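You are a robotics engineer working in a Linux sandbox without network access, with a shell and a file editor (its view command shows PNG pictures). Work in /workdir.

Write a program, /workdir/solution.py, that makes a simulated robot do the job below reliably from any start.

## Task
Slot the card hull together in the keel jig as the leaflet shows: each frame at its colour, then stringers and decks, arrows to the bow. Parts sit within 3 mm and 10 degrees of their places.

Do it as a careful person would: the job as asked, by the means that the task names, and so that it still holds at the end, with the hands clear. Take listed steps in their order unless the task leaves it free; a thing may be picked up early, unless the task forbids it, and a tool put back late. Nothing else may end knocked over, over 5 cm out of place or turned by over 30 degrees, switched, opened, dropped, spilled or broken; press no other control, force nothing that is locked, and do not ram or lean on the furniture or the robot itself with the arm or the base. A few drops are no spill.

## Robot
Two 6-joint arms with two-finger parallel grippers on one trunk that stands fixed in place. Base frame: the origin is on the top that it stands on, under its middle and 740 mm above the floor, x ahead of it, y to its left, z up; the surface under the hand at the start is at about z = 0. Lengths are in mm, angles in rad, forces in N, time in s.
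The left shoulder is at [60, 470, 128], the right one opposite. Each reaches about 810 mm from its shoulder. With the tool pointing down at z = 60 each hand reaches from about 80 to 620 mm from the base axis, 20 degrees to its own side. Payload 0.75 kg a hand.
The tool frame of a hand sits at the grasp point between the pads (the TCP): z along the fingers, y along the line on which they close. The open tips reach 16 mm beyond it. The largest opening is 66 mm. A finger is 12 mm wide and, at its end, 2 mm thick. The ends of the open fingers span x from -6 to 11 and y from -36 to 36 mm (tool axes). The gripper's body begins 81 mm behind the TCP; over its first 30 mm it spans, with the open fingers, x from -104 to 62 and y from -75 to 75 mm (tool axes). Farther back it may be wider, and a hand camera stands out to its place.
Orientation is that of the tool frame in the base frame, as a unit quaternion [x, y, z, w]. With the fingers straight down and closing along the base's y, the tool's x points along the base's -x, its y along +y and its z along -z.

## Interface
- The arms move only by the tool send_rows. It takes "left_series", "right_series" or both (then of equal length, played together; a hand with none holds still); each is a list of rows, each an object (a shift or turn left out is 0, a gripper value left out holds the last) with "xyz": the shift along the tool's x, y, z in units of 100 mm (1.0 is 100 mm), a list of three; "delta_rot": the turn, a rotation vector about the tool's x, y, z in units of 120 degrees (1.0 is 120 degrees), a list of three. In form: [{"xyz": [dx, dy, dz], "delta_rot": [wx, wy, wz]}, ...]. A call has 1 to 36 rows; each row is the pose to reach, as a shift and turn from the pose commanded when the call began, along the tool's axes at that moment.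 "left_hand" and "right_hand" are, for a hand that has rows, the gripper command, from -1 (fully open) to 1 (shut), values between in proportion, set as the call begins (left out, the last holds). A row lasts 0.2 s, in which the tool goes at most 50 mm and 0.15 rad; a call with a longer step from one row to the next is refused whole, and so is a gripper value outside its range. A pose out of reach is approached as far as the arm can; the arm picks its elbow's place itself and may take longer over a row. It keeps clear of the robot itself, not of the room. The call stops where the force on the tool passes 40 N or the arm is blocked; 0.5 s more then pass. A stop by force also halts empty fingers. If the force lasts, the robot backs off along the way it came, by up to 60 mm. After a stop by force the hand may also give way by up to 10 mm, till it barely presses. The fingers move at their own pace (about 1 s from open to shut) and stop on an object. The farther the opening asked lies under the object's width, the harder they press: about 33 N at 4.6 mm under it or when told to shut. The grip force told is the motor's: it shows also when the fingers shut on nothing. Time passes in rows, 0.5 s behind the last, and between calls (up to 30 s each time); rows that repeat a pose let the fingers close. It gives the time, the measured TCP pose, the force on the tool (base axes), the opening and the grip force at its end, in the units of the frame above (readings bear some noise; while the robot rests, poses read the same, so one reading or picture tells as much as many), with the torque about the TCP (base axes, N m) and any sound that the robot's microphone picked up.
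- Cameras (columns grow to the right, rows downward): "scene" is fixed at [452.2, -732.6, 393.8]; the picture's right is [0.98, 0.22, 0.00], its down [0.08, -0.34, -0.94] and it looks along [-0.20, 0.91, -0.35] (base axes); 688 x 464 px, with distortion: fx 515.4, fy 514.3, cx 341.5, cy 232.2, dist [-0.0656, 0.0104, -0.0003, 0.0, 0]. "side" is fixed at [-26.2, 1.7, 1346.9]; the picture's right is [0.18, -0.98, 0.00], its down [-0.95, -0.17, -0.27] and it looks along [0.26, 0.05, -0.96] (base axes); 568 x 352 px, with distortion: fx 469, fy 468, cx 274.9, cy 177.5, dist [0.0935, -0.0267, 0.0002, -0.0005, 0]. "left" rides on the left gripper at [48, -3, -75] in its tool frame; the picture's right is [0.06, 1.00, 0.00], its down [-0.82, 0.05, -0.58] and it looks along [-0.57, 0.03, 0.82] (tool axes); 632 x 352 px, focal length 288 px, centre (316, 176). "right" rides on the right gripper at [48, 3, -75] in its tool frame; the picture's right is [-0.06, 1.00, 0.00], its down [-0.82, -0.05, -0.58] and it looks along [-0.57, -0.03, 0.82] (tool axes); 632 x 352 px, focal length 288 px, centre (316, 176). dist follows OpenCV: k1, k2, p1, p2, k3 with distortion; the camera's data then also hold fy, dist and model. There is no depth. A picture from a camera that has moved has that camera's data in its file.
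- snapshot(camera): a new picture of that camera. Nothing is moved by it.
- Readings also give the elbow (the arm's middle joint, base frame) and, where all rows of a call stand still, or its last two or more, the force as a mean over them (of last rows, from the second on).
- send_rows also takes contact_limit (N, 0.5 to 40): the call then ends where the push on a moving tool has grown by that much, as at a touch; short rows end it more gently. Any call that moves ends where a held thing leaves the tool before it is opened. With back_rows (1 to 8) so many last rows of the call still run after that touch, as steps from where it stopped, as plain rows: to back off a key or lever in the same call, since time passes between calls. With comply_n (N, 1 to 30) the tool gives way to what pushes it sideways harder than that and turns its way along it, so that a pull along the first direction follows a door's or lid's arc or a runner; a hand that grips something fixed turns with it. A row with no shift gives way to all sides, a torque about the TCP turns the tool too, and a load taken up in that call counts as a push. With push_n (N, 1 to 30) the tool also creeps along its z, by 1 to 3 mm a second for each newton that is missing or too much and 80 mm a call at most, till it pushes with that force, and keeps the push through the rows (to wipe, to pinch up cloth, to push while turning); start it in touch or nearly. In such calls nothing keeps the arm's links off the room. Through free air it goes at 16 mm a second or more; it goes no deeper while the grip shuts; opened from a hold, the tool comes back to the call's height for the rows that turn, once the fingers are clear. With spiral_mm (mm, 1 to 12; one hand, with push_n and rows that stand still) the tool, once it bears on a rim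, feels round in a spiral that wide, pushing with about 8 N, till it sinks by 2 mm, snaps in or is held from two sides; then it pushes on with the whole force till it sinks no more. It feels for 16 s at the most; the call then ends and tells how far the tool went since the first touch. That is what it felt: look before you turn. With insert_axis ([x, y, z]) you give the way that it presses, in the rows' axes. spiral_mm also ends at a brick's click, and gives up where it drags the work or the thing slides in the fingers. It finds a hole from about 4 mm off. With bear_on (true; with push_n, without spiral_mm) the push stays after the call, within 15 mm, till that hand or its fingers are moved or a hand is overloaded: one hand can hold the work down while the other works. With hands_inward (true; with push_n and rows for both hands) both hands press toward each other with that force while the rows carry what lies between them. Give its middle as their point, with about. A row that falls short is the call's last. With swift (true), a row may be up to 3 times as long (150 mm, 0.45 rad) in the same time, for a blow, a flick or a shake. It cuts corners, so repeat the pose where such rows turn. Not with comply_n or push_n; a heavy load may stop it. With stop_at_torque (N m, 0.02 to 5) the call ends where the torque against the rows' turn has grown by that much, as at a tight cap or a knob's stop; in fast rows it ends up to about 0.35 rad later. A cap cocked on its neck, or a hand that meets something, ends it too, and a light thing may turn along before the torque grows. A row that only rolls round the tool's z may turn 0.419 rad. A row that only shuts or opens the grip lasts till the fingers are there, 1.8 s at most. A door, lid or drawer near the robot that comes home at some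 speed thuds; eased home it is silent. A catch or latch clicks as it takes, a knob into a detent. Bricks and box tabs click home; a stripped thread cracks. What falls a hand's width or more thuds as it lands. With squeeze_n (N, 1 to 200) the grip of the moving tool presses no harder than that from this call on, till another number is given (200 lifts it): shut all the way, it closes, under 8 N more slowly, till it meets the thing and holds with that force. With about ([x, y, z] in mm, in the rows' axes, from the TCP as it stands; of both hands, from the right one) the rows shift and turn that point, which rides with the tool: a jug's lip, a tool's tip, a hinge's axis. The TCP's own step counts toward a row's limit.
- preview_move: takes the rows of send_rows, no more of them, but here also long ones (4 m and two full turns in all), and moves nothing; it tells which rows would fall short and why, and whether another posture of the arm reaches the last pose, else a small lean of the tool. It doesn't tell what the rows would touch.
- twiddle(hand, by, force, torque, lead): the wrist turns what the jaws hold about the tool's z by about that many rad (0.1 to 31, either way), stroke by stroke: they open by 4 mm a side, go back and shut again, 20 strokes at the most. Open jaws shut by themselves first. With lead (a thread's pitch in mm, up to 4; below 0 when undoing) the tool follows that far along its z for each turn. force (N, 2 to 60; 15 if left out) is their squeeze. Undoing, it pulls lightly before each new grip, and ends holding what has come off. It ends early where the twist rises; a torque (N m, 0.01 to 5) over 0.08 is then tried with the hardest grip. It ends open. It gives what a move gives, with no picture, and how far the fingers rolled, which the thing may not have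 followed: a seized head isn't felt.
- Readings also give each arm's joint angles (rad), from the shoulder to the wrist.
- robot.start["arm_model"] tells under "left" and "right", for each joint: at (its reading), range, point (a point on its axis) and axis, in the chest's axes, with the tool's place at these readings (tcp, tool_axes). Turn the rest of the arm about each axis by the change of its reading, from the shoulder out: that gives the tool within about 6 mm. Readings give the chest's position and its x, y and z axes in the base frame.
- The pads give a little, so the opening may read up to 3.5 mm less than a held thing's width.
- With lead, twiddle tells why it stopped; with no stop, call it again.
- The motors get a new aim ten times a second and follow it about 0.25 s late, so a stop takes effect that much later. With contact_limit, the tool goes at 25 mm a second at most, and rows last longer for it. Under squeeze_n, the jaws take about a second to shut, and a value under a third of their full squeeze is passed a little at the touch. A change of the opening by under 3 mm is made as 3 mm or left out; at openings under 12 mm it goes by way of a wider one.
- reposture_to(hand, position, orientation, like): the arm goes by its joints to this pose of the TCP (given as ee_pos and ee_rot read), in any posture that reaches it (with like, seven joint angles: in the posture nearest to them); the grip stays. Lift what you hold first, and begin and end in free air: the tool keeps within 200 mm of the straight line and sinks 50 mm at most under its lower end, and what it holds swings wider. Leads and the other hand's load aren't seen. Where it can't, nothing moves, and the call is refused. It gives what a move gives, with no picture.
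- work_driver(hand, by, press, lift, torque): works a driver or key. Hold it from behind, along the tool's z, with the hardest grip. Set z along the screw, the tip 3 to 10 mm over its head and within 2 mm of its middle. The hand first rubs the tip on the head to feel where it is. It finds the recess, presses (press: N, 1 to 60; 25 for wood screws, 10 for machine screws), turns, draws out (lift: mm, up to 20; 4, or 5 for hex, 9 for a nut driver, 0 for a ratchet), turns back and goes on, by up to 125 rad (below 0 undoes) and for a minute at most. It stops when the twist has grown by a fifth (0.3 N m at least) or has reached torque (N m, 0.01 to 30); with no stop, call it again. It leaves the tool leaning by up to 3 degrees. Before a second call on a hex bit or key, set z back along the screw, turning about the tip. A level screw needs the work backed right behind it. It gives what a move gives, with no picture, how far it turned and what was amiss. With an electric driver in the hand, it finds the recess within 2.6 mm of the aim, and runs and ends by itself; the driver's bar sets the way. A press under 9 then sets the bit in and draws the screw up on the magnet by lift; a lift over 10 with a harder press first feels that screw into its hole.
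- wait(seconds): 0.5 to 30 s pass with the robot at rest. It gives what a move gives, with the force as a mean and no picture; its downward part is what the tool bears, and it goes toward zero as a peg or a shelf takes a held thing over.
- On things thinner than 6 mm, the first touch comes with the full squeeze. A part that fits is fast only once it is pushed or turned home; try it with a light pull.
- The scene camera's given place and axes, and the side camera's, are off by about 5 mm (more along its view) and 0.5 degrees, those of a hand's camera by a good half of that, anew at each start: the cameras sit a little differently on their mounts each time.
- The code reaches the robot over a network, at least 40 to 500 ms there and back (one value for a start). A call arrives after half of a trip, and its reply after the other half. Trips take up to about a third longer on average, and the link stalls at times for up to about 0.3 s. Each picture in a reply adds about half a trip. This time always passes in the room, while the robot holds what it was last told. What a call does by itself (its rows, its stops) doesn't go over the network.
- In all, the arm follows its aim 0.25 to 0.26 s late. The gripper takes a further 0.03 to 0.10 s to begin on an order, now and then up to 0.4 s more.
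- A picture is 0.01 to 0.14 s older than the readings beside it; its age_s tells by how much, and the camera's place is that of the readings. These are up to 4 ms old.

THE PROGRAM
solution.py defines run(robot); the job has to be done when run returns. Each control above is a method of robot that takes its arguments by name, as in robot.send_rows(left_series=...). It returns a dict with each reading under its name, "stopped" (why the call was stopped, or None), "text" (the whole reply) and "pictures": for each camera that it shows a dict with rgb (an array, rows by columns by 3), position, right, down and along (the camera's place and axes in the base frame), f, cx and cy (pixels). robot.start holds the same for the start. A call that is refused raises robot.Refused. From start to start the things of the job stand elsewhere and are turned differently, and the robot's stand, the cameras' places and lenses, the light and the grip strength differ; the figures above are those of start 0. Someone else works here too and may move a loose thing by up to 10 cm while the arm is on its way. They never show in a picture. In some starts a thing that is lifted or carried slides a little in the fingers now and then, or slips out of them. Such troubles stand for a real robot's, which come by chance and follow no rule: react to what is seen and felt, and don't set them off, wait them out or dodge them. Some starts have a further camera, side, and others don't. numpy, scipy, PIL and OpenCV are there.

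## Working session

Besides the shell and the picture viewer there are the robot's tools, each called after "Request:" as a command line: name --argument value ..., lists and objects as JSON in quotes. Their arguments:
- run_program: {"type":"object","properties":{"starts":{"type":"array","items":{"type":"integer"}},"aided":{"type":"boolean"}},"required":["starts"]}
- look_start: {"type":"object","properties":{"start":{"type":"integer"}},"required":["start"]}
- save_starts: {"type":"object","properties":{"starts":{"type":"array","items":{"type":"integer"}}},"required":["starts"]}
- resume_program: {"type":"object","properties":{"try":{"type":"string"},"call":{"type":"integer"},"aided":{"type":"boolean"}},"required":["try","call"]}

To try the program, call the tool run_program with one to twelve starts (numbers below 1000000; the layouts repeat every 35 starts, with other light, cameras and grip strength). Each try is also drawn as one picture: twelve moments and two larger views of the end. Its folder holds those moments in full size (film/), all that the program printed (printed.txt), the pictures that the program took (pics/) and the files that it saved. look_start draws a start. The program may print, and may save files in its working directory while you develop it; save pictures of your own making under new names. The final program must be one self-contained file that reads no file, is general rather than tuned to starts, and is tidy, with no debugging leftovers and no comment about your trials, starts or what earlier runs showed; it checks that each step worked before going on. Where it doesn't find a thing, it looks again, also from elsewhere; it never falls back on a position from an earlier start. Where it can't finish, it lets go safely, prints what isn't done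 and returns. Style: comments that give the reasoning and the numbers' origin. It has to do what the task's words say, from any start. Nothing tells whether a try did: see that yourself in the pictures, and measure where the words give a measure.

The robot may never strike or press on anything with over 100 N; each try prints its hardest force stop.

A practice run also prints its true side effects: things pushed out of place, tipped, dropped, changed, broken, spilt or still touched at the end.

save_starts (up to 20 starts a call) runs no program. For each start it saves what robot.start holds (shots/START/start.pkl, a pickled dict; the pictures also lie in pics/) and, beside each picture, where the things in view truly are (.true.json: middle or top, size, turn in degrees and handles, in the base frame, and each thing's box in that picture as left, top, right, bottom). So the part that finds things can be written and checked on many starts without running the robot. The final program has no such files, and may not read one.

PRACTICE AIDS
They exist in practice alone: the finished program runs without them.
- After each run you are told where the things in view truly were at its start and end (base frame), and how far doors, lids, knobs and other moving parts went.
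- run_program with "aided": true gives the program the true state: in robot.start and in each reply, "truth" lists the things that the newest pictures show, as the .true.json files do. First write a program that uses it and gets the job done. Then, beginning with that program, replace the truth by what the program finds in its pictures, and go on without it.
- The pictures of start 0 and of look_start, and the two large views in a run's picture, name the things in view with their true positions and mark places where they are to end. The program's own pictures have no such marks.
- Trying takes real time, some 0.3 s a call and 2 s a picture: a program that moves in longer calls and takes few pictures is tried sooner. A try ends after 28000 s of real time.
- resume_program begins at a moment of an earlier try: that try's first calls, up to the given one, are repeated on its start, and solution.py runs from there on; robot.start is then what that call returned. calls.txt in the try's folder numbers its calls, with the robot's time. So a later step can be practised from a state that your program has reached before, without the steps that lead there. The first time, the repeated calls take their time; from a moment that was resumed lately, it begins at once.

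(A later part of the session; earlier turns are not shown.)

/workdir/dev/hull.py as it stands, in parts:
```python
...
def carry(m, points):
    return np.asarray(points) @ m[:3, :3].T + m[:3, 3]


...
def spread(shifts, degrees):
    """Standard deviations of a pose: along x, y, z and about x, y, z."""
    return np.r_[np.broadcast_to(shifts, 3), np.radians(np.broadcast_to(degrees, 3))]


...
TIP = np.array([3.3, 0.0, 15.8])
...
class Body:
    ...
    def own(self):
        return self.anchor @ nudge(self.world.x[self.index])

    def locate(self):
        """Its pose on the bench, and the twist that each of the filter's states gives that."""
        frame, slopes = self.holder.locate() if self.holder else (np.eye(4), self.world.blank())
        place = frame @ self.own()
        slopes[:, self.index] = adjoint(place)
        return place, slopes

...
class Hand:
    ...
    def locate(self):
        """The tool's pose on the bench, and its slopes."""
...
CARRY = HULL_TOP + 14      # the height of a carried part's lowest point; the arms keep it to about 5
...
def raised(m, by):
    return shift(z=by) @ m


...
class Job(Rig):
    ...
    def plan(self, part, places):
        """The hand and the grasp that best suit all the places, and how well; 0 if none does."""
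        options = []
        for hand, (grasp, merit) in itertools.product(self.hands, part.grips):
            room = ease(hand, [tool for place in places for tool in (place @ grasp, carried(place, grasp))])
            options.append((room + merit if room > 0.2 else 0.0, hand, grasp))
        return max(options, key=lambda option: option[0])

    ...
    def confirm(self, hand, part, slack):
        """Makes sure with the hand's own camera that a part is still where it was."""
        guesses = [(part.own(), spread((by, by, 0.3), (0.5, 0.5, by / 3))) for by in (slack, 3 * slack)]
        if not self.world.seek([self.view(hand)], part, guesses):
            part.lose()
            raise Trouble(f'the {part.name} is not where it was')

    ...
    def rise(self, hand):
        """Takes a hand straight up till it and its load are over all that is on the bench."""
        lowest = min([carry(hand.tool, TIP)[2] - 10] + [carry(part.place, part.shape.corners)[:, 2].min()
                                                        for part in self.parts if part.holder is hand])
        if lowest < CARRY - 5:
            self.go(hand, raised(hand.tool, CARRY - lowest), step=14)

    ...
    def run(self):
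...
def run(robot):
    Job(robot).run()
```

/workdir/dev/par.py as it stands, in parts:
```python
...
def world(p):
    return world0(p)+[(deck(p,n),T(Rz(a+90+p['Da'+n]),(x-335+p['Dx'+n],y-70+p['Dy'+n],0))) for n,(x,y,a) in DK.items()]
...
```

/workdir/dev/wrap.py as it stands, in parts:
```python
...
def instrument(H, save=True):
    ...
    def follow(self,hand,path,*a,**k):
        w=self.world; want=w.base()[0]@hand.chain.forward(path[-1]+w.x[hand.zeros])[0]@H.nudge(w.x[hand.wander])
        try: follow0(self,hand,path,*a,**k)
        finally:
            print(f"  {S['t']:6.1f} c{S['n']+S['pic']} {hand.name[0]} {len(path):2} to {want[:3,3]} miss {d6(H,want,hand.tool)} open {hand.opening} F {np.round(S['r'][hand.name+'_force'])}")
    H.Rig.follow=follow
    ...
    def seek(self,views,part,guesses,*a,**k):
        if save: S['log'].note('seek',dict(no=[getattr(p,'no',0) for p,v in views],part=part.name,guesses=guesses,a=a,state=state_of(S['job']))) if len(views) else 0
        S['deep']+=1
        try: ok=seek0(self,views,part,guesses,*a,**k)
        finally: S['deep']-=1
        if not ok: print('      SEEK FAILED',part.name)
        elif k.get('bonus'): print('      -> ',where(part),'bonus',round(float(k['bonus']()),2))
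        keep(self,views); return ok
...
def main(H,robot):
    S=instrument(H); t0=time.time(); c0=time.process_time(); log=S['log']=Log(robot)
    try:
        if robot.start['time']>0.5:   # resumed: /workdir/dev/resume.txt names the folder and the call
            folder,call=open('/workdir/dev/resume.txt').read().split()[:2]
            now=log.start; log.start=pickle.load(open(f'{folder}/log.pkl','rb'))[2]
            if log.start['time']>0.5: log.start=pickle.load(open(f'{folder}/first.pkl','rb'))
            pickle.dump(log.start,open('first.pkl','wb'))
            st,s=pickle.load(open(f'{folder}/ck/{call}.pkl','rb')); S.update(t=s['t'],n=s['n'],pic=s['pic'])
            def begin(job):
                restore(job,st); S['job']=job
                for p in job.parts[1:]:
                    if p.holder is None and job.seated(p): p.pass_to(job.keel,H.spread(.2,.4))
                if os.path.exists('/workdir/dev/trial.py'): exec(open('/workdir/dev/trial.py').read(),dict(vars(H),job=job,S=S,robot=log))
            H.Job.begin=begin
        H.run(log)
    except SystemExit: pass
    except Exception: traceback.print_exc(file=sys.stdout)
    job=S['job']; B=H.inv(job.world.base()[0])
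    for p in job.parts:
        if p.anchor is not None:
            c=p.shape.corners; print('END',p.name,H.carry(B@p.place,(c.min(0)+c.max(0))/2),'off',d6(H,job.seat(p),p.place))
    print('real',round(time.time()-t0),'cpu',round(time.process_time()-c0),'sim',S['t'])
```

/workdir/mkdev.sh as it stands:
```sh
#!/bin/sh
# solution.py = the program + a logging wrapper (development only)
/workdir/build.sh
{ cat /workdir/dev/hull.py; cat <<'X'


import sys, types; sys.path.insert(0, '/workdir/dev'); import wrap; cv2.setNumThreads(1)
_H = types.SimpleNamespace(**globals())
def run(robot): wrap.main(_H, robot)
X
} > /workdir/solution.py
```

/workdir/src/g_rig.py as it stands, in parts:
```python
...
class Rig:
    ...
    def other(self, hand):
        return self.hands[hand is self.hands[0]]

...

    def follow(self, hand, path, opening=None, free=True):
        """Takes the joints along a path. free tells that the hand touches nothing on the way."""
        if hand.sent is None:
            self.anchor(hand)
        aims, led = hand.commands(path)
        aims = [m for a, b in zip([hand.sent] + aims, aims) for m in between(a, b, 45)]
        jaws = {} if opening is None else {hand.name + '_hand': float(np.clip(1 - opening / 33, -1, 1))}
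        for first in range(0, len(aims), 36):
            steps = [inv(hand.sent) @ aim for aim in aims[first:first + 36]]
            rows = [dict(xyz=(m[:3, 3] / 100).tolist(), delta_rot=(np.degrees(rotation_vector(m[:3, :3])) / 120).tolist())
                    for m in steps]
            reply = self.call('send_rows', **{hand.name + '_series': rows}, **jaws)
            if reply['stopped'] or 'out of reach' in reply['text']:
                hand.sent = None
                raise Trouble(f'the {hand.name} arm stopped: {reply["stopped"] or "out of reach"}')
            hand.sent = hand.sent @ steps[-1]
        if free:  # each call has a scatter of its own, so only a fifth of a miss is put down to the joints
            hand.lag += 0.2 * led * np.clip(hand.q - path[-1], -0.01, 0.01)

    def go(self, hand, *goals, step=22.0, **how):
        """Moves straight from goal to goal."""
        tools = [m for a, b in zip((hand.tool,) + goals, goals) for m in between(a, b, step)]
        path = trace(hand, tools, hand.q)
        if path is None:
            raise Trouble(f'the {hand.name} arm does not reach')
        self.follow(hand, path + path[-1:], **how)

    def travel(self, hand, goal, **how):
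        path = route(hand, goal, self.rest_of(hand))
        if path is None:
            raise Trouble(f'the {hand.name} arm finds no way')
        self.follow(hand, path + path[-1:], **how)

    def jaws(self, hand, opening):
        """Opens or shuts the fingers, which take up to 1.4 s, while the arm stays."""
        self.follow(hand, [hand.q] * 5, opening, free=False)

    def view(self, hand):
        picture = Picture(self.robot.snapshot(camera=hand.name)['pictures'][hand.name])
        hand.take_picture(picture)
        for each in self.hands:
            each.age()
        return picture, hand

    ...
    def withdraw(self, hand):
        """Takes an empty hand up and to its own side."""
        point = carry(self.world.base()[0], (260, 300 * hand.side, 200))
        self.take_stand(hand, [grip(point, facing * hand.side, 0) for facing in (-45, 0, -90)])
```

View /workdir/v/a.png

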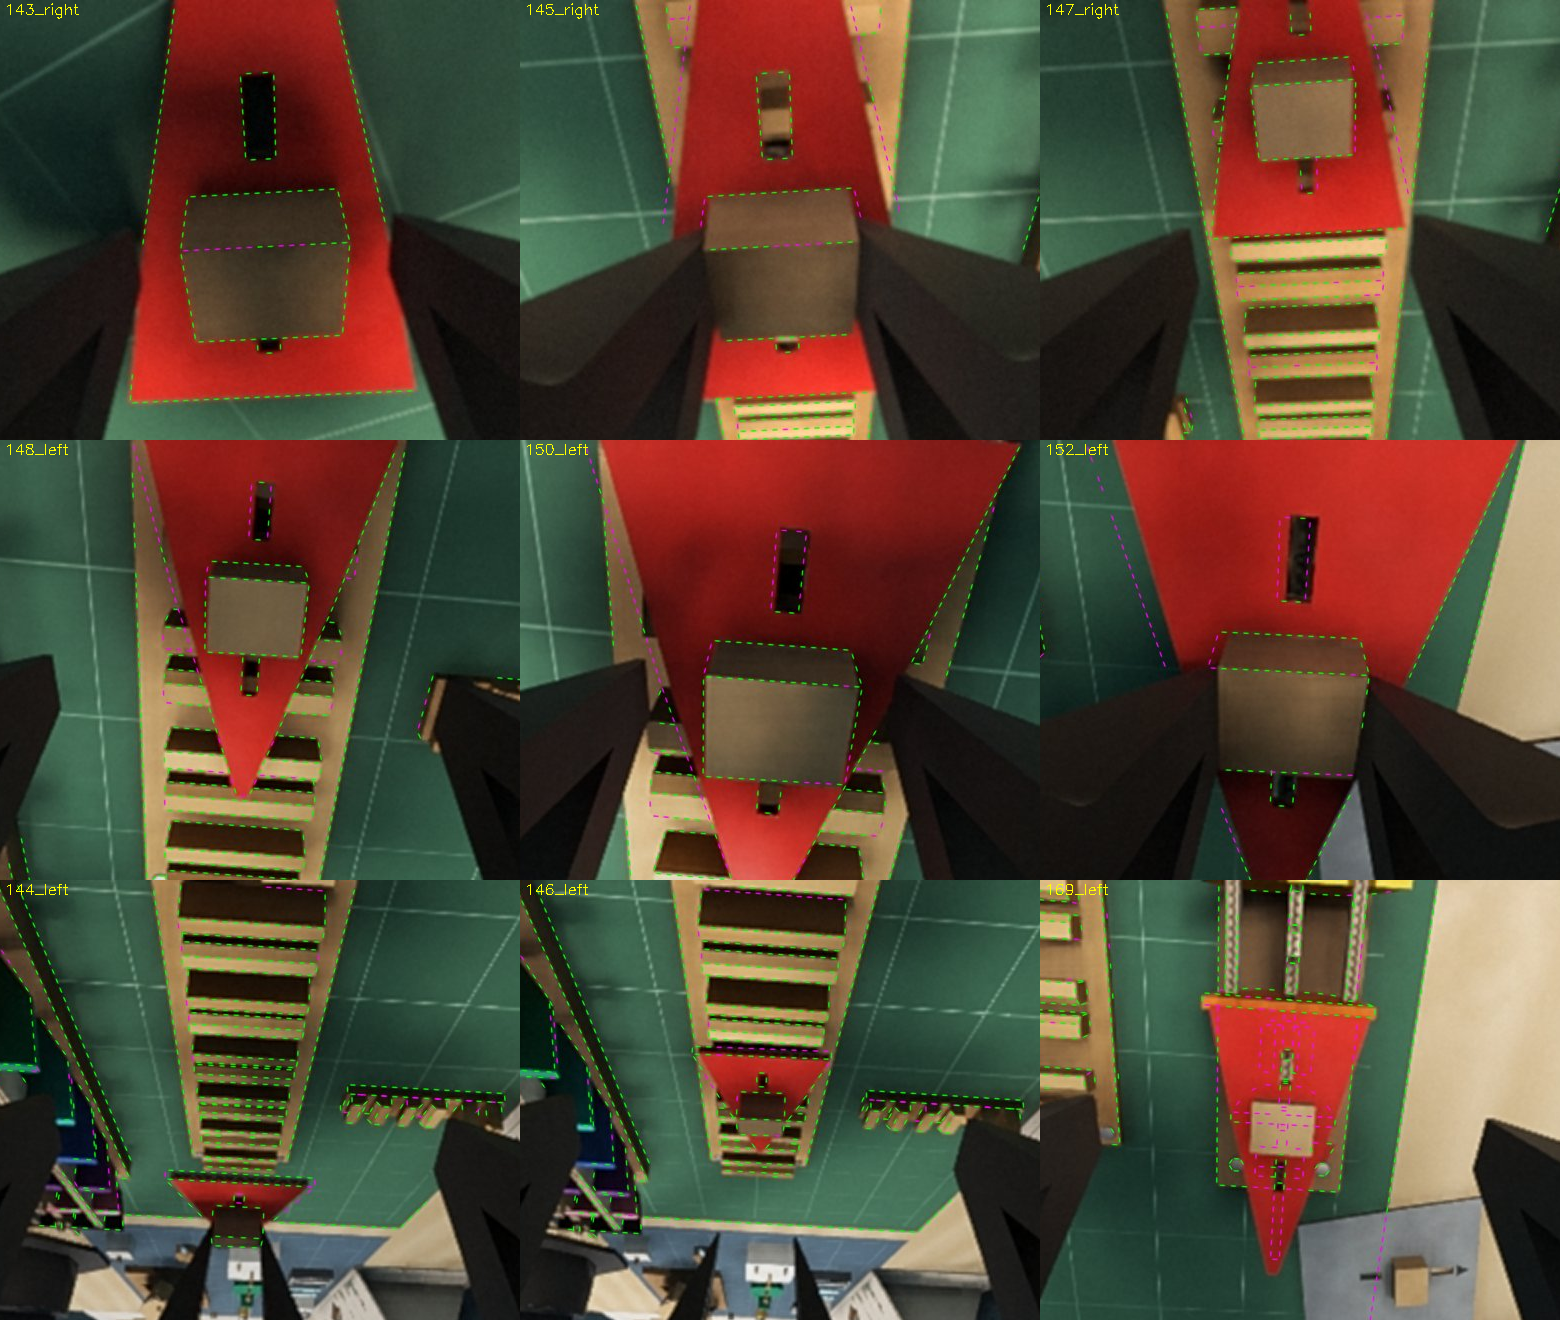

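```bash
cd /workdir
python - <<'E'
import re
p='/workdir/src/g_rig.py'; s=open(p).read()
s=s.replace("def follow(self, hand, path, opening=None, free=True):","def follow(self, hand, path, opening=None, squeeze=200, free=True):")
s=s.replace("""        jaws = {} if opening is None else {hand.name + '_hand': float(np.clip(1 - opening / 33, -1, 1))}
""","""        jaws = {} if opening is None else {hand.name + '_hand': float(np.clip(1 - opening / 33, -1, 1)), 'squeeze_n': squeeze}
""")
s=s.replace('''    def jaws(self, hand, opening):
        """Opens or shuts the fingers, which take up to 1.4 s, while the arm stays."""
        self.follow(hand, [hand.q] * 5, opening, free=False)''','''    def jaws(self, hand, opening, squeeze=200):
        """Opens or shuts the fingers, which take up to 1.4 s, while the arm stays."""
        self.follow(hand, [hand.q] * 5, opening, squeeze, free=False)''')
open(p,'w').write(s)
p='/workdir/dev/wrap.py'; s=open(p).read()
s=s.replace("""        H.run(log)
""","""        elif os.path.exists('/workdir/dev/trial0.py'):
            job=S['job']=H.Job(log); job.begin(); exec(open('/workdir/dev/trial0.py').read(),dict(vars(H),job=job,S=S,robot=log)); raise SystemExit
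        H.run(log)
""")
s=s.replace("open {hand.opening} F","open {hand.opening} grip {S['r'][hand.name+'_grip_force']} F")
open(p,'w').write(s)
E
cat > dev/trial0.py <<'E'
import zlib
k=int(round(robot.start['left_ee_pos'][1]))
tops=[(25,6,9,13),(9,13,25,6),(13,25,6,9),(6,9,13,25)][0 if abs(robot.start['left_ee_pos'][1]-140.8)<.2 else 1]
print('TOPS',tops)
for part,top in zip(job.decks,tops):
  try:
    job.locate(part)
    merit,hand,grasp=job.plan(part,[part.place])
    o=job.other(hand)
    job.withdraw(o)
    job.travel(hand, raised(part.place @ grasp, CARRY - carry(part.place @ grasp, TIP)[2]), opening=66)
    job.confirm(hand, part, 3)
    job.go(hand, raised(part.place @ grasp, 45), step=12)
    job.confirm(hand, part, 1)
    job.go(hand, raised(part.place @ grasp, 22), step=12, opening=part.width + 18)
    job.confirm(hand, part, 1)
    job.go(hand, part.place @ grasp, step=8)
    job.confirm(hand, part, 1)
    job.go(hand, part.place @ grasp, step=8, opening=32)
    for s in (4,6,9,13,18,25):
        if s>top: break
        print('SQUEEZE',part.name,s)
        job.jaws(hand,0,s)
        job.follow(hand,[hand.q]*3,free=False)
        job.world.seek([job.view(hand)],part,[(part.own(),spread(1,1))])
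        job.jaws(hand,32)
        job.world.seek([job.view(hand)],part,[(part.own(),spread(1,1))])
    job.go(hand, raised(hand.tool, 25), step=8)
    job.confirm(hand, part, 1)
    job.rise(hand)
  except Trouble as t:
    for h in job.hands: job.jaws(h,50); job.rise(h)
E
./mkdev.sh
```

```text
(no output)
```

Request:
run_program --starts '[0,13]'

```text
start 0: the program ran to its end; ended at 158 s after 106 calls; force stops 0; side effects: none; picture: runs/009_start0/film.png
truly, at the start (base frame, mm): keel middle [523.0, 75.0, 36.0], turned -90.0 degrees; red frame middle [385.0, 30.0, 31.0], turned -90.0 degrees; orange frame middle [385.0, 190.0, 31.0], turned -90.0 degrees; yellow frame middle [385.0, -50.0, 31.0], turned -90.0 degrees; green frame middle [385.0, 110.0, 31.0], turned -90.0 degrees; teal frame middle [385.0, 230.0, 31.0], turned -90.0 degrees; blue frame middle [385.0, -90.0, 31.0], turned -90.0 degrees; purple frame middle [385.0, 150.0, 31.0], turned -90.0 degrees; pink frame middle [385.0, -10.0, 31.0], turned -90.0 degrees; black frame middle [385.0, 70.0, 31.0], turned -90.0 degrees; stringer middle [459.0, 70.0, 14.0], turned -90.0 degrees; stringer middle [491.0, 63.0, 14.0], turned -90.0 degrees; bow deck middle [378.0, -201.0, 10.0], turned -116.0 degrees; fore deck middle [395.0, 367.0, 10.0], turned 103.0 degrees; middle deck middle [161.0, -228.0, 10.0], turned 58.0 degrees; stern deck middle [110.0, 288.0, 10.0], turned 93.0 degrees
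truly, at the end (base frame, mm): keel middle [523.0, 75.0, 36.0], turned -90.0 degrees; red frame middle [385.0, 30.0, 31.0], turned -90.0 degrees; orange frame middle [385.0, 190.0, 31.0], turned -90.0 degrees; yellow frame middle [385.0, -50.0, 31.0], turned -90.0 degrees; green frame middle [385.0, 110.0, 31.0], turned -90.0 degrees; teal frame middle [385.0, 230.0, 31.0], turned -90.0 degrees; blue frame middle [385.0, -90.0, 31.0], turned -90.0 degrees; purple frame middle [385.0, 150.0, 31.0], turned -90.0 degrees; pink frame middle [385.0, -10.0, 31.0], turned -90.0 degrees; black frame middle [385.0, 70.0, 31.0], turned -90.0 degrees; stringer middle [459.0, 70.0, 14.0], turned -90.0 degrees; stringer middle [491.0, 63.0, 14.0], turned -90.0 degrees; bow deck middle [302.0, -208.0, 10.0], turned -118.0 degrees; fore deck middle [397.0, 367.0, 10.0], turned 103.0 degrees; middle deck middle [160.0, -225.0, 10.0], turned 58.0 degrees; stern deck middle [110.0, 288.0, 10.0], turned 93.0 degrees
39.2 c95 r  9 to [-272.2 -192.8  257.4] miss [ 0.2  0.6 -0.3  0.   0.1 -0.2] open 65.9 grip 0.1 F [ -2. -15.  -9.]
      see 39r 0.70/606 0.1s (1.7 0.2)
      spot stern deck 0.12 [-392.1  -74.7    0. ] 37
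   143.6 c97 r 16 to [  38.2 -332.   257.2] miss [-1.8  2.1  1.   0.1 -0.  -0.1] open 65.9 grip 0.0 F [-18. -11. -11.]
      see 40r 0.71/292 0.1s (1.8 0.2)
      spot stern deck 0.24 [ 306.8 -156.8    0. ] -86
   147.9 c99 r 16 to [-301.7 -392.9  257.1] miss [ 0.8 -0.9 -0.4 -0.4  0.1 -0.3] open 65.9 grip 0.1 F [3. 9. 7.]
      see 41r 0.67/331 0.0s (3.0 0.2)
      spot stern deck 0.15 [-210.2 -151.8    0. ] 164
   151.3 c101 r 11 to [ -71.5 -462.3  257. ] miss [ 0.2  1.6  0.1 -0.  -0.4  0.3] open 65.9 grip 0.0 F [-10.  -4.  -8.]
      see 42r 0.71/148 0.1s (2.2 0.2)
      spot stern deck 0.22 [ 301.7 -158.7    0. ] -83
   154.1 c103 r  8 to [-111.1 -612.4  256.8] miss [-0.2  0.3  0.2 -0.   0.   0.5] open 65.9 grip 0.0 F [11. -2.  5.]
      see 43r 0.72/58 0.0s (1.8 0.3)
      spot stern deck 0.24 [  25.4 -476.6    0. ] 175
TROUBLE the stern deck is nowhere to be seen
   156.2 c105 l  5 to [-125.9  229.4  216.2] miss [-0.1 -0.2 -0.   0.1 -0.  -0.2] open 50.4 grip 0.0 F [ 5. -2.  3.]
   157.9 c106 r  5 to [-112.4 -614.2  257.2] miss [-0.2 -0.2 -0.  -0.  -0.   0. ] open 50.0 grip 0.1 F [ 2.  1. -0.]
END keel [524.6  73.6  35.7] off [256.   -0.1  -8.   -0.   -0.4   0. ]
END red frame [386.5  28.9  30.7] off [-138.1 -190.    -2.     0.2    0.1   -0.1]
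END orange frame [387.1 189.   30.5] off [-137.9   12.    -1.9   -0.1    0.2   -0.1]
END yellow frame [386.3 -50.9  30.8] off [-137.9 -185.9   -2.     0.1    0.1   -0.4]
END green frame [386.7 109.1  30.5] off [-138.1   16.1   -2.    -0.1    0.2   -0.1]
END teal frame [387.  228.9  30.4] off [-138.2  177.8   -1.9   -0.2    0.4   -0.2]
END blue frame [386.2 -90.9  31. ] off [-138.   -99.8   -1.9    0.1    0.2   -0.2]
END purple frame [386.9 149.   30.6] off [-138.   181.9   -1.9   -0.2    0.1    0.1]
END pink frame [386.3 -10.9  30.8] off [-138.2   64.1   -2.     0.1    0.3   -0.3]
END black frame [386.7  69.1  30.6] off [-137.9  186.2   -2.     0.1    0.    -0.2]
END far stringer [460.7  68.9  13.5] off [-85.8  39.1 -36.3  -0.    0.1  -0. ]
END near stringer [492.7  61.7  13.6] off [ -9.7  32.1 -36.   -0.1  -0.2   0.1]
END fore deck [399.4 365.8   8.8] off [-125.8  251.8  -57.9    0.9   -0.3 -166.9]
END middle deck [ 160.9 -225.5    9.1] off [-362.7 -235.2  -58.4   -0.6    0.5  147.7]
real 146 cpu 10 sim 157.9

start 13: the program ran to its end; ended at 216 s after 163 calls; force stops 0; side effects: none; picture: runs/009_start13/film.png
truly, at the start (base frame, mm): keel middle [473.0, 75.0, 36.0], turned -90.0 degrees; red frame middle [335.0, 30.0, 31.0], turned -90.0 degrees; orange frame middle [335.0, 190.0, 31.0], turned -90.0 degrees; yellow frame middle [335.0, -50.0, 31.0], turned -90.0 degrees; green frame middle [335.0, 110.0, 31.0], turned -90.0 degrees; teal frame middle [335.0, 230.0, 31.0], turned -90.0 degrees; blue frame middle [335.0, -90.0, 31.0], turned -90.0 degrees; purple frame middle [335.0, 150.0, 31.0], turned -90.0 degrees; pink frame middle [335.0, -10.0, 31.0], turned -90.0 degrees; black frame middle [335.0, 70.0, 31.0],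 turned -90.0 degrees; stringer middle [409.0, 70.0, 14.0], turned -90.0 degrees; stringer middle [441.0, 70.0, 14.0], turned -90.0 degrees; bow deck middle [295.0, -247.0, 10.0], turned 78.0 degrees; fore deck middle [271.0, 407.0, 10.0], turned -32.0 degrees; middle deck middle [138.0, -271.0, 10.0], turned -72.0 degrees; stern deck middle [115.0, 129.0, 10.0], turned 46.0 degrees
truly, at the end (base frame, mm): keel middle [473.0, 75.0, 36.0], turned -90.0 degrees; red frame middle [335.0, 30.0, 31.0], turned -90.0 degrees; orange frame middle [335.0, 190.0, 31.0], turned -90.0 degrees; yellow frame middle [335.0, -50.0, 31.0], turned -90.0 degrees; green frame middle [335.0, 110.0, 31.0], turned -90.0 degrees; teal frame middle [335.0, 230.0, 31.0], turned -90.0 degrees; blue frame middle [335.0, -90.0, 31.0], turned -90.0 degrees; purple frame middle [335.0, 150.0, 31.0], turned -90.0 degrees; pink frame middle [335.0, -10.0, 31.0], turned -90.0 degrees; black frame middle [335.0, 70.0, 31.0], turned -90.0 degrees; stringer middle [409.0, 70.0, 14.0], turned -90.0 degrees; stringer middle [441.0, 70.0, 14.0], turned -90.0 degrees; bow deck middle [301.0, -248.0, 10.0], turned 78.0 degrees; fore deck middle [277.0, 411.0, 10.0], turned -33.0 degrees; middle deck middle [143.0, -268.0, 10.0], turned -72.0 degrees; stern deck middle [115.0, 129.0, 10.0], turned 46.0 degrees
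0.5  0.3  0.2 -0.1 -0.1] open 31.7 grip 0.1 F [-0.  0. -1.]
      see 64l 0.81/177 0.1s (0.1 0.0) | stern 0.80/183 by [ 0.1  0.1 -0.3  0.1  0.1 -0. ] at [-221.2   59.9    0.2] 135.9
SQUEEZE stern deck 6
   208.8 c156 l  5 to [-225.7   55.1   24.9] miss [ 0.1 -0.3  0.5  0.1 -0.   0.1] open 23.5 grip 6.8 F [ 1.  4. -0.]
   210.0 c157 l  3 to [-225.7   54.9   25.4] miss [-0.  -0.1  0.1 -0.   0.  -0. ] open 23.5 grip 6.5 F [1. 3. 0.]
      see 65l 0.80/153 0.1s (0.1 0.0) | stern 0.79/181 by [-0.6  0.   0.3  0.   0.1 -0. ] at [-220.8   59.5    0.5] 135.9
   212.0 c159 l  5 to [-225.5   54.6   25.3] miss [-0.4 -0.3  0.4  0.  -0.1  0.1] open 31.7 grip 0.1 F [ 0. -3. -1.]
      see 66l 0.81/177 0.1s (0.2 0.0) | stern 0.80/183 by [ 0.1  0.1 -0.1  0.  -0.1  0. ] at [-220.9   59.4    0.4] 135.9
   213.9 c161 l  5 to [-225.4   54.2   50.5] miss [-0.1 -1.4 -0.1 -0.1  0.  -0. ] open 31.7 grip 0.2 F [ 0. -1. -9.]
      see 67l 0.79/312 0.1s (0.1 0.0) | stern 0.81/158 by [-0.1 -0.2 -0.1  0.1 -0.  -0. ] at [-220.7   59.5    0.3] 135.9
   216.1 c163 l  6 to [-225.4   53.1  113.8] miss [-0.5  0.6 -1.1  0.2  0.1 -0.2] open 31.7 grip 0.1 F [ -0.  -1. -10.]
END keel [474.   77.7  37.7] off [255.9   0.1  -8.    0.1  -0.1   0. ]
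END red frame [336.4  31.7  31.8] off [-137.8 -190.    -2.2   -0.    -0.4   -0.3]
END orange frame [335.3 191.5  31.8] off [-137.7   11.8   -2.1   -0.2   -0.2   -0.1]
END yellow frame [337.  -48.3  31.9] off [-137.7 -185.9   -2.1    0.1   -0.5   -0.6]
END green frame [335.9 111.6  31.8] off [-137.8   15.8   -2.    -0.2   -0.1   -0.1]
END teal frame [334.9 231.5  31.8] off [-138.   177.8   -2.    -0.     0.1   -0.1]
END blue frame [337.2 -88.3  31.9] off [-138.  -100.    -1.9   -0.    -0.2   -0.2]
END purple frame [335.6 151.5  31.8] off [-137.9  181.8   -1.9   -0.1   -0.2    0.2]
END pink frame [336.6  -8.5  31.8] off [-138.    63.9   -1.9    0.1   -0.5   -0.1]
END black frame [336.3  71.7  31.8] off [-137.9  186.    -1.8   -0.    -0.    -0.3]
END far stringer [410.1  72.5  15.2] off [-85.9  39.2 -36.1  -0.1  -1.1  -0.1]
END near stringer [442.2  72.6  15.3] off [ -9.8  39.2 -36.1  -0.1  -1.7  -0.1]
END bow deck [ 303.6 -246.4   10.4] off [-172.8 -478.8  -58.1   -1.1   -0.1  167.6]
END fore deck [275.7 411.7   9.8] off [-195.9  295.6  -58.1   -0.3   -0.1   56.9]
END middle deck [ 146.4 -267.6    9.3] off [-330.4 -277.7  -58.     0.2    0.5 -161.9]
END stern deck [115.2 129.5   9.2] off [-358.7  213.5  -57.6   -0.1    0.   135.8]
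real 216 cpu 12 sim 216.1
```

```bash
cd /workdir; grep -v "^      see" runs/009_start13/printed.txt | cut -c1-170 | grep -v "^END" | head -120; echo ======; cut -c1-200 runs/009_start0/printed.txt | head -70
```

```text
TOPS (9, 13, 25, 6)
LOCATE [c0] bow deck
     4.9 c2 l  9 to [-47.7 256.5 259.9] miss [ 0.7 -0.7 -0.8  0.1  0.2  0.1] open 66.0 grip 0.2 F [12. -8.  5.]
      spot bow deck 0.00
      spot fore deck 0.79 [-63.4 336.4   0. ] 58
      spot middle deck 0.00
      spot stern deck 0.34 [-53.4 332.9   0. ] 65
     8.6 c4 l 12 to [-277.6  186.2  260.1] miss [ 0.8 -0.1  0.7 -0.1 -0.2  0.2] open 66.0 grip 0.1 F [ 0.  8. -7.]
      spot bow deck 0.00
      spot middle deck 0.02 [ 68.  190.2   0. ] 97
      spot stern deck 0.44 [-221.7   58.8    0. ] 136
    12.2 c6 l 12 to [-224.1  -72.8  260.1] miss [ 0.6  1.2  0.3 -0.  -0.1 -0.1] open 66.0 grip 0.0 F [ -3.  22. -12.]
      spot bow deck 0.23 [ -10.  -249.7    0. ] -39
      spot middle deck 0.02 [-59.9 245.2   0. ] -114
      spot stern deck 0.40 [-219.2   57.9    0. ] 136
    17.8 c8 l 21 to [-64.7 347.4 259.9] miss [-0.  -0.3 -0.9 -0.1  0.  -0.2] open 66.0 grip 0.1 F [-9.  0. -9.]
      spot bow deck 0.00
      spot middle deck 0.00
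      spot stern deck 0.32 [-72.1 342.5   0. ] -122
    21.9 c10 l 15 to [ 85.7  67.6 259.8] miss [-0.9  0.7  1.3 -0.1 -0.1 -0.1] open 66.0 grip 0.1 F [-18.  16. -13.]
      spot bow deck 0.00
      spot middle deck 0.02 [-92.2 248.1   0. ] -167
      spot stern deck 0.20 [259.  128.8   0. ] 134
    25.6 c13 r  8 to [ -44.5 -406.6  262.6] miss [-0.9  0.6  0.5 -0.2 -0.3  0. ] open 66.0 grip 0.0 F [12.  8.  6.]
      spot bow deck 0.81 [ -40.6 -316.5    0. ] 168
      spot middle deck 0.00
      spot stern deck 0.29 [  31.7 -481.1    0. ] -179
INSPECT [c14] bow deck
    28.3 c15 r  8 to [ -79.2 -318.1  142.8] miss [-0.2 -0.7 -0.2 -0.1  0.4 -0.2] open 66.0 grip 0.1 F [2. 1. 6.]
      spot bow deck 0.87 [ -40.7 -317.     0. ] 166
      ->  at [ -39.8 -316.7    0.2] 167.5 bonus 0.0
    33.4 c17 l 16 to [-70.6 227.6 215.8] miss [ 1.  -1.   1.9  0.1 -0.1  0.4] open 66.0 grip 0.0 F [ 10. -10.   6.]
    38.5 c18 r 19 to [ -38.2 -309.2  103.8] miss [ 0.1 -0.1 -0.4  0.1  0.   0.3] open 66.0 grip 0.1 F [-9. -8. -2.]
    40.2 c20 r  4 to [ -39.1 -309.4   69.5] miss [ 0.9 -0.4 -0.8 -0.  -0.1  0. ] open 66.0 grip 0.0 F [3. 3. 5.]
    41.7 c22 r  3 to [ -39.1 -309.3   46.6] miss [ 0.4 -0.7 -0.1  0.2 -0.2 -0.2] open 42.0 grip 0.1 F [3. 2. 6.]
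    43.4 c24 r  4 to [ -39.  -309.2   24.6] miss [ 0.3  0.7 -0.2 -0.1 -0.2  0.1] open 42.0 grip 0.0 F [3. 2. 7.]
    44.8 c26 r  2 to [ -38.9 -309.1   24.4] miss [-0.7 -0.5 -0.1 -0.1  0.2  0. ] open 31.9 grip 0.0 F [ 2.  2. -6.]
SQUEEZE bow deck 4
    46.4 c27 r  5 to [ -39.6 -309.6   24.4] miss [ 0.4 -0.2  0.2  0.   0.2 -0.2] open 23.3 grip 4.6 F [-2. -3.  0.]
    47.7 c28 r  3 to [ -39.2 -309.9   24.6] miss [ 0.1  0.2  0.2 -0.  -0.2 -0. ] open 23.3 grip 4.7 F [-2. -2.  0.]
    49.6 c30 r  5 to [ -38.5 -309.2   24.4] miss [ 0.2 -0.3  0.3 -0.  -0.1  0. ] open 32.3 grip 0.1 F [ 0. -0. -0.]
SQUEEZE bow deck 6
    51.5 c32 r  5 to [ -37.4 -309.1   24.6] miss [ 0.8  0.   0.6 -0.1  0.   0. ] open 23.5 grip 4.0 F [-4. -3.  0.]
    52.8 c33 r  3 to [ -36.7 -309.1   25.2] miss [-0.  -0.8  0.1  0.  -0.  -0. ] open 23.5 grip 3.9 F [-6. -4. -1.]
    54.7 c35 r  5 to [ -36.2 -309.5   25. ] miss [ 0.6  0.1  0.1  0.   0.  -0.1] open 31.5 grip 0.0 F [ 1.  1. -0.]
SQUEEZE bow deck 9
    56.6 c37 r  5 to [ -35.1 -309.1   25.1] miss [ 0.4  0.3  0.3 -0.  -0.  -0.1] open 23.1 grip 7.4 F [-2. -2.  0.]
    57.9 c38 r  3 to [ -34.7 -308.8   25.4] miss [-0.1 -0.1  0.2  0.   0.   0. ] open 23.1 grip 8.1 F [-3. -3. -1.]
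    59.8 c40 r  5 to [ -34.4 -308.8   25.4] miss [ 0.5  0.3  0.4 -0.1  0.  -0.1] open 32.1 grip 0.0 F [ 0. -0.  1.]
    61.7 c42 r  5 to [ -33.2 -308.4   50.5] miss [ 0.4  1.8 -0.2  0.1  0.2  0. ] open 32.1 grip 0.0 F [ -2.  -0. -10.]
    63.9 c44 r  6 to [ -31.9 -306.5  113.8] miss [-0.2  0.3  1.   0.4  0.   0.1] open 32.1 grip 0.0 F [-0. -0. -9.]
LOCATE [c44] fore deck
INSPECT [c44] fore deck
    66.1 c45 l  8 to [-91.3 366.4 140.1] miss [-0.  -1.9  0.5 -0.1 -0.3 -0.3] open 66.0 grip 0.0 F [10. -4.  3.]
      spot fore deck 0.88 [-63.  337.4   0. ] 56
      ->  at [-63.9 336.7   0.2] 57.8 bonus 0.3
    72.8 c47 r 26 to [ -74.2 -368.   215.2] miss [-0.3 -0.5  0.6 -0.3 -0.1 -0.4] open 66.0 grip 0.2 F [ 1. -0. -8.]
    74.6 c48 l  6 to [-63.5 336.5 104.1] miss [-0.9  0.7  0.3  0.   0.1 -0.1] open 66.0 grip 0.0 F [11. -1.  2.]
    76.4 c50 l  4 to [-63.4 336.4  69.8] miss [-1.1 -0.6  0.2  0.1  0.2  0.1] open 66.0 grip 0.0 F [-1. -1.  7.]
    77.9 c52 l  3 to [-63.5 336.5  46.8] miss [-0.1 -0.1 -0.1  0.2  0.3  0.3] open 42.0 grip 0.1 F [ 0. -0.  7.]
    79.7 c54 l  4 to [-63.5 336.6  24.8] miss [0.2 0.8 0.3 0.2 0.2 0.2] open 42.0 grip 0.0 F [ 0. -0.  8.]
    81.0 c56 l  2 to [-63.4 336.7  24.8] miss [ 1.  -0.8  0.5 -0.3 -0.1 -0.4] open 31.9 grip 0.1 F [-9.  0.  1.]
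SQUEEZE fore deck 4
    82.7 c57 l  5 to [-62.3 335.9  25.3] miss [ 0.9  0.7  0.3 -0.1 -0.2 -0. ] open 23.5 grip 5.4 F [-1. -2.  0.]
    83.9 c58 l  3 to [-61.4 336.6  25.6] miss [-0.1  0.3 -0.   0.1  0.1  0. ] open 23.5 grip 5.1 F [4. 1. 0.]
    85.9 c60 l  5 to [-61.9 337.4  25.3] miss [ 0.2 -0.3  0.2 -0.   0.1 -0. ] open 31.7 grip 0.1 F [ 4.  0. -2.]
SQUEEZE fore deck 6
    87.8 c62 l  5 to [-61.9 337.7  25.4] miss [ 0.4 -0.1  0.2  0.2  0.  -0.1] open 23.5 grip 6.3 F [5. 1. 0.]
    89.1 c63 l  3 to [-61.5 337.6  25.6] miss [ 0.1  0.1  0.  -0.  -0.  -0. ] open 23.5 grip 6.0 F [ 0. -1.  0.]
    91.0 c65 l  5 to [-61.7 338.2  25.4] miss [ 1.  -0.3  0.3  0.  -0.1  0. ] open 31.7 grip 0.0 F [1. 0. 1.]
SQUEEZE fore deck 9
    93.0 c67 l  5 to [-61.1 338.3  25.5] miss [ 1.4 -0.6  0.3  0.  -0.2 -0.3] open 23.5 grip 7.7 F [-3. -1. -0.]
    94.2 c68 l  3 to [-59.6 337.8  25.8] miss [ 0.6  0.4  0.4 -0.1 -0.2  0.1] open 23.5 grip 8.2 F [1. 1. 1.]
    96.1 c70 l  5 to [-59.4 338.4  25.7] miss [ 1.  -0.2  0.3 -0.1 -0.1  0.1] open 32.6 grip 0.1 F [ 1. -2.  2.]
SQUEEZE fore deck 13
    98.1 c72 l  5 to [-58.5 338.9  25.9] miss [ 1.3 -0.3  0.4 -0.1 -0.2 -0.1] open 23.3 grip 12.8 F [ 0. -0. -1.]
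    99.3 c73 l  3 to [-57.2 338.6  26.3] miss [ 0.9 -0.4  0.3  0.  -0.2  0. ] open 23.3 grip 12.7 F [-2.  2.  3.]
   101.2 c75 l  5 to [-56.6 338.9  26.3] miss [ 1.  -0.8  0.6 -0.  -0.1 -0.1] open 32.3 grip 0.1 F [ 0. -0.  2.]
   103.2 c77 l  5 to [-55.8 338.8  51.6] miss [ 1.2 -0.2  0.7  0.1  0.  -0.3] open 32.3 grip 0.1 F [  2.  -0. -12.]
   105.4 c79 l  6 to [-54.7 339.5 114.1] miss [ 1.2 -0.7 -0.  -0.1 -0.5 -0.2] open 32.3 grip 0.0 F [  4.  -1. -10.]
LOCATE [c79] middle deck
   107.4 c80 l  7 to [-21.3 318.7 259.6] miss [-0.4  0.6 -2.4 -0.1 -0.1  0.2] open 66.0 grip 0.0 F [-9.  4. -7.]
      spot middle deck 0.00
      spot stern deck 0.28 [-209.7   63.     0. ] 148
   110.8 c82 l 11 to [-251.7  250.1  260.5] miss [ 0.3 -1.6 -0.7  0.1 -0.  -0.2] open 66.0 grip 0.1 F [ 2. -7.  7.]
      spot middle deck 0.00
      spot stern deck 0.42 [-218.2   61.4    0. ] 135
   113.9 c84 l 10 to [-222.9   49.9  260.3] miss [ 0.8  0.8 -0.8  0.  -0.2 -0.2] open 66.0 grip 0.0 F [ -1.  14. -10.]
      spot middle deck 0.00
      spot stern deck 0.84 [-220.4   59.     0. ] 135
   119.2 c86 l 21 to [-60.4 469.  259.8] miss [ 1.  -2.1 -0.9  0.   0.1 -0.3] open 66.0 grip 0.1 F [-9. -2. -8.]
      spot middle deck 0.00
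   123.3 c88 l 15 to [ 87.9 188.1 259. ] miss [ 1.1 -0.3 -1.   0.2 -0.   0. ] open 66.0 grip 0.0 F [-15.  11. -10.]
      spot middle deck 0.00
   125.6 c90 r  6 to [ -23.5 -459.1  261.9] miss [ 1.6  1.6  0.5 -0.  -0.2  0. ] open 66.0 grip 0.1 F [-11.  -4. -10.]
      spot middle deck 0.29 [-186.1 -338.     0. ] 105
   129.1 c92 r 12 to [-253.1 -387.8  262.9] miss [-0.  -1.7  0.4 -0.1  0.2 -0.1] open 66.0 grip 0.1 F [3. 5. 3.]
      spot middle deck 0.71 [-198.3 -341.7    0. ] 18
INSPECT [c93] middle deck
   131.3 c94 r  6 to [-224.5 -370.2  142.8] miss [ 0.3 -0.4  0.4  0.1 -0.2 -0.3] open 66.0 grip 0.1 F [0. 1. 7.]
      spot middle deck 0.77 [-197.2 -342.3    0. ] 17
      ->  at [-197.7 -341.5   -0. ] -162.0 bonus 0.15
   134.2 c96 l  8 to [-71.  226.8 215.7] miss [ 1.  -0.6  0.2  0.   0.2  0.2] open 66.0 grip 0.2 F [10. -8.  5.]
   139.5 c97 r 22 to [-196.6 -344.6  103.8] miss [ 1.1  1.   0.1 -0.   0.1  0.2] open 66.0 grip 0.1 F [ -5. -11.  -2.]
   141.3 c99 r  4 to [-196.4 -344.4   69.3] miss [ 1.  -0.6 -0.2 -0.2 -0.2  0.1] open 66.0 grip 0.1 F [1. 1. 8.]
   142.8 c101 r  3 to [-196.4 -344.4   46.3] miss [ 0.6  0.3  0.  -0.1  0.1 -0.3] open 42.0 grip 0.1 F [0. 3. 8.]
   144.6 c103 r  4 to [-196.4 -344.4   24.4] miss [ 0.2 -0.2 -0.3  0.2 -0.2  0.2] open 42.0 grip 0.0 F [2. 2. 9.]
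   145.9 c105 r  2 to [-196.4 -344.3   24.5] miss [ 0.4 -0.2  0.2 -0.2  0.3 -0.1] open 31.9 grip 0.2 F [ -4. -10.  -2.]
SQUEEZE middle deck 4
   147.6 c106 r  5 to [-196.  -344.5   24.7] miss [ 0.3  0.1  0.1 -0.   0.  -0.2] open 23.5 grip 5.0 F [ 1. -1.  0.]
   148.8 c107 r  3 to [-195.7 -344.4   24.8] miss [ 0.1  0.1  0.   0.  -0.  -0. ] open 23.5 grip 5.7 F [ 1. -0. -0.]
   150.7 c109 r  5 to [-195.5 -344.    24.6] miss [-0.2 -0.2  0.5 -0.2  0.1 -0.1] open 31.7 grip 0.0 F [-2. -4. -2.]
SQUEEZE middle deck 6
   153.2 c111 r  5 to [-195.4 -343.8   24.8] miss [ 0.1 -0.4  0.2 -0.1  0.1 -0.1] open 23.5 grip 6.4 F [2. 2. 0.]
   154.5 c112 r  3 to [-195.2 -344.2   24.9] miss [0. 0. 0. 0. 0. 0.] open 23.5 grip 7.0 F [ 0.  3. -0.]
   156.4 c114 r  5 to [-195.  -343.7   24.8] miss [-0.3 -0.3  0.3 -0.1  0.2 -0.1] open 31.7 grip 0.0 F [-3. -5. -2.]
SQUEEZE middle deck 9
   159.0 c116 r  5 to [-194.8 -343.4   25. ] miss [ 0.1 -0.   0.4 -0.1  0.   0. ] open 23.3 grip 8.8 F [ 0. -4. -0.]
   160.2 c117 r  3 to [-194.8 -343.4   25.4] miss [-0.   0.1  0.1  0.   0.   0. ] open 23.3 grip 8.7 F [ 0. -3.  0.]
   162.2 c119 r  5 to [-194.4 -342.9   25.5] miss [-0.4 -0.1  0.2 -0.   0.1 -0.1] open 32.3 grip 0.0 F [-2. -4. -2.]
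======
      see 0f 0.72/432 0.5s
      see 0l 0.66/504 0.4s (8.9 2.7)
      see 0r 0.69/383 0.4s (3.7 5.7)
TOPS (25, 6, 9, 13)
LOCATE [c0] bow deck
     5.2 c2 l 10 to [-102.3  260.7  255.7] miss [ 0.6 -1.4  0.1 -0.   0.   0. ] open 65.9 grip 0.0 F [10. -6.  5.]
      see 1l 0.72/391 0.1s (2.6 0.1)
      spot bow deck 0.00
      spot fore deck 0.80 [ 10.1 295.7   0. ] -168
      spot middle deck 0.00
      spot stern deck 0.56 [ 12.  286.7   0. ] 14
     9.0 c4 l 12 to [-332.   189.8  255.9] miss [0.5 0.5 0.4 0.4 0.1 0.2] open 65.9 grip 0.0 F [-1.  8. -6.]
      see 2l 0.75/356 0.1s (1.5 0.3)
      spot bow deck 0.00
      spot middle deck 0.02 [ 86.6 194.8   0. ] 85
    12.8 c6 l 13 to [-278.2  -70.   255.9] miss [-0.6  1.6  0.2 -0.1  0.  -0.2] open 65.9 grip 0.0 F [ -4.  17. -10.]
      see 3l 0.74/557 0.1s (0.5 0.2)
      spot bow deck 0.19 [ -34.5 -280.1    0. ] 141
      spot middle deck 0.01 [-47.3 234.6   0. ] 55
    18.3 c8 l 21 to [-119.7  350.6  255.7] miss [ 1.5 -0.2  0.4  0.1 -0.1 -0.2] open 65.9 grip 0.1 F [-8.  0. -8.]
      see 4l 0.70/94 0.0s (1.1 0.4)
      spot bow deck 0.00
      spot middle deck 0.00
    22.4 c10 l 15 to [ 31.3  71.1 255.7] miss [ 1.5  1.1 -0.8  0.3  0.  -0.1] open 65.9 grip 0.1 F [-17.  14. -12.]
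      see 5l 0.73/460 0.1s (0.7 0.2)
      spot bow deck 0.00
      spot middle deck 0.02 [238.9 151.5   0. ] 117
    26.7 c13 r 11 to [-100.  -406.6  257.1] miss [ 0.2 -0.1 -1.3 -0.4 -0.1 -0. ] open 65.9 grip 0.0 F [11.  7.  5.]
      see 6r 0.73/233 0.0s (3.6 0.1)
      spot bow deck 0.09 [  23.5 -327.2    0. ] -74
      spot middle deck 0.00
    30.3 c15 r 12 to [-330.3 -337.5  257.2] miss [-0.   0.1  1.4 -0.  -0.2  0. ] open 65.9 grip 0.0 F [-0. -9. -7.]
      see 7r 0.72/135 0.0s (1.9 0.2)
      spot bow deck 0.68 [  -7.2 -269.4    0. ] -26
      spot middle deck 0.62 [-222.5 -300.     0. ] -36
INSPECT [c16] bow deck
    34.5 c17 r 15 to [ -49.4 -274.6  137.1] miss [-0.3  0.6 -1.   0.3 -0.3  0.1] open 65.9 grip 0.0 F [-12.  -9.  -2.]
      see 8r 0.75/205 0.0s (1.7 0.2)
      spot bow deck 0.83 [  -7.5 -270.9    0. ] -26
      see 8r 0.75/204 0.1s (0.2 0.1) | bow 0.81/106 by [ 0.2  0.3  0.3  0.  -0.1  0. ] at [  -7.2 -270.8    0.3] -25.9
      see 8r 0.75/205 0.1s (0.0 0.0) | bow 0.39/128 by [-0.5 -0.3  0.  -0.   0.   0.6] at [ -16.5 -290.7    0. ] 154.7
      see 8r 0.75/204 0.1s (0.1 0.0) | bow 0.19/115 by [-10.   -0.8   0.    0.    0.    0.2] at [   1.8 -274.6    0. ] 154.3
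      see 8r 0.75/204 0.1s (0.0 0.0) | bow 0.21/110 by [ 3.1  2.7  0.  -0.  -0.  -1.2] at [ -23.2 -272.1    0. ] 62.9
      see 8r 0.75/204 0.1s (0.0 0.0) | bow 0.21/106 by [-2.6 -2.7 -0.   0.  -0.  -0.4] at [  -3.7 -282.1   -0. ] -116.2
      ->  at [  -7.2 -270.8    0.3] -25.9 bonus 0.0
    39.4 c19 l 16 to [-125.1  227.7  216.1] miss [-0.5  0.2 -1.   0.2 -0.2  0.1] open 65.9 grip 0.1 F [ 8. -8.  5.]
    43.1 c20 r 13 to [ -11.8 -280.2  104.1] miss [ 0.1 -0.9 -1.4 -0.1 -0.1 -0.3] open 65.9 grip 0.1 F [13. 12. -1.]
      see 9r 0.73/402 0.1s (1.2 0.4) | bow 0.82/103 by [ 0.1 -0.1  0.3  0.1 -0.  -0. ] at [  -7.2 -270.9    0.6] -25.9
    45.0 c22 r  4 to [ -11.9 -280.4   70.2] miss [-0.2  1.  -1.2 -0.1 -0.  -0. ] open 65.9 grip 0.1 F [1. 0. 6.]
      see 10r 0.70/305 0.1s (0.2 0.0) | bow 0.06/133 by [ 0.6 -0.3 -0.   0.   0.   0.1] at [  -6.8 -271.4    0.6] -25.8
      see 10r 0.70/305 0.1s (0.2 0.0) | bow 0.06/128 by [-3.3 -1.6 -0.   0.   0.1 -0.4] at [ -10.9 -270.9    0.6] -26.3
      SEEK FAILED bow deck
TROUBLE the bow deck is not where it was
    47.1 c24 l  5 to [-126.5  228.5  214.2] miss [ 0.1  0.3 -0.1 -0.1  0.   0. ] open 50.0 grip 0.1 F [ 4. -5.  4.]
    48.8 c25 r  5 to [ -12.5 -279.5   68.4] miss [-0.4 -0.2 -0.  -0.2  0.   0. ] open 50.0 grip 0.1 F [-3. -4. -3.]
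    50.5 c26 r  5 to [ -13.  -279.7  114.1] miss [-0.1  0.6  1.3 -0.1  0.4  0.2] open 50.0 grip 0.0 F [ 0. -1. -9.]
LOCATE [c26] fore deck
INSPECT [c26] fore deck
    52.8 c27 l  8 to [-18.1 326.8 135.9] miss [-1.2 -0.1  0.  -0.3 -0.  -0.2] open 65.9 grip 0.0 F [-11.   4.  -1.]
      see 11l 0.72/244 0.1s (1.8 0.3)
      spot fore deck 0.73 [  9.4 296.2   0. ] -165
      see 11l 0.73/234 0.1s (0.2 0.1) | fore 0.82/141 by [-0.9 -0.4  0.3  0.1  0.1 -1.6] at [ 10.2 296.8   0.3] -166.8
      see 11l 0.73/237 0.1s (0.1 0.0) | fore 0.48/141 by [ 0.9  0.4  0.2 -0.1 -0.  -1.6] at [ 10.1 296.8   0.2] 13.1
      see 11l 0.73/237 0.1s (0.1 0.0) | fore 0.48/141 by [ 0.9  0.4  0.2 -0.1 -0.  -1.6] at [ 10.1 296.8   0.2] 13.2
      see 11l 0.72/244 0.1s (0.0 0.0) | fore 0.20/131 by [-0.8 -2.   0.   0.  -0.  -2.3] at [  7.3 296.5   0. ] -77.6
      see 11l 0.72/244 0.1s (0.0 0.0) | fore 0.17/134 by [-2.5  2.1 -0.  -0.   0.  -0.3] at [  8.  293.2  -0. ] 104.4
      ->  at [ 10.2 296.8   0.3] -166.8 bonus 0.22
    56.0 c29 r  8 to [-123.8 -367.3  215.4] miss [ 1.2 -0.7 -0.6 -0.1  0.2  0.1] open 65.9 grip 0.0 F [11.  9.  3.]
    58.5 c30 l  8 to [ 10.2 296.3 104.1] miss [-1.2  0.7 -1.8  0.   0.4  0.4] open 65.9 grip 0.0 F [-0. -1.  5.]
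      see 12l 0.72/300 0.1s (1.1 0.1) | fore 0.84/116 by [ 0.  -0.1 -0.   0.3 -0.1  0. ] at [ 10.1 296.9   0.3] -166.8
```

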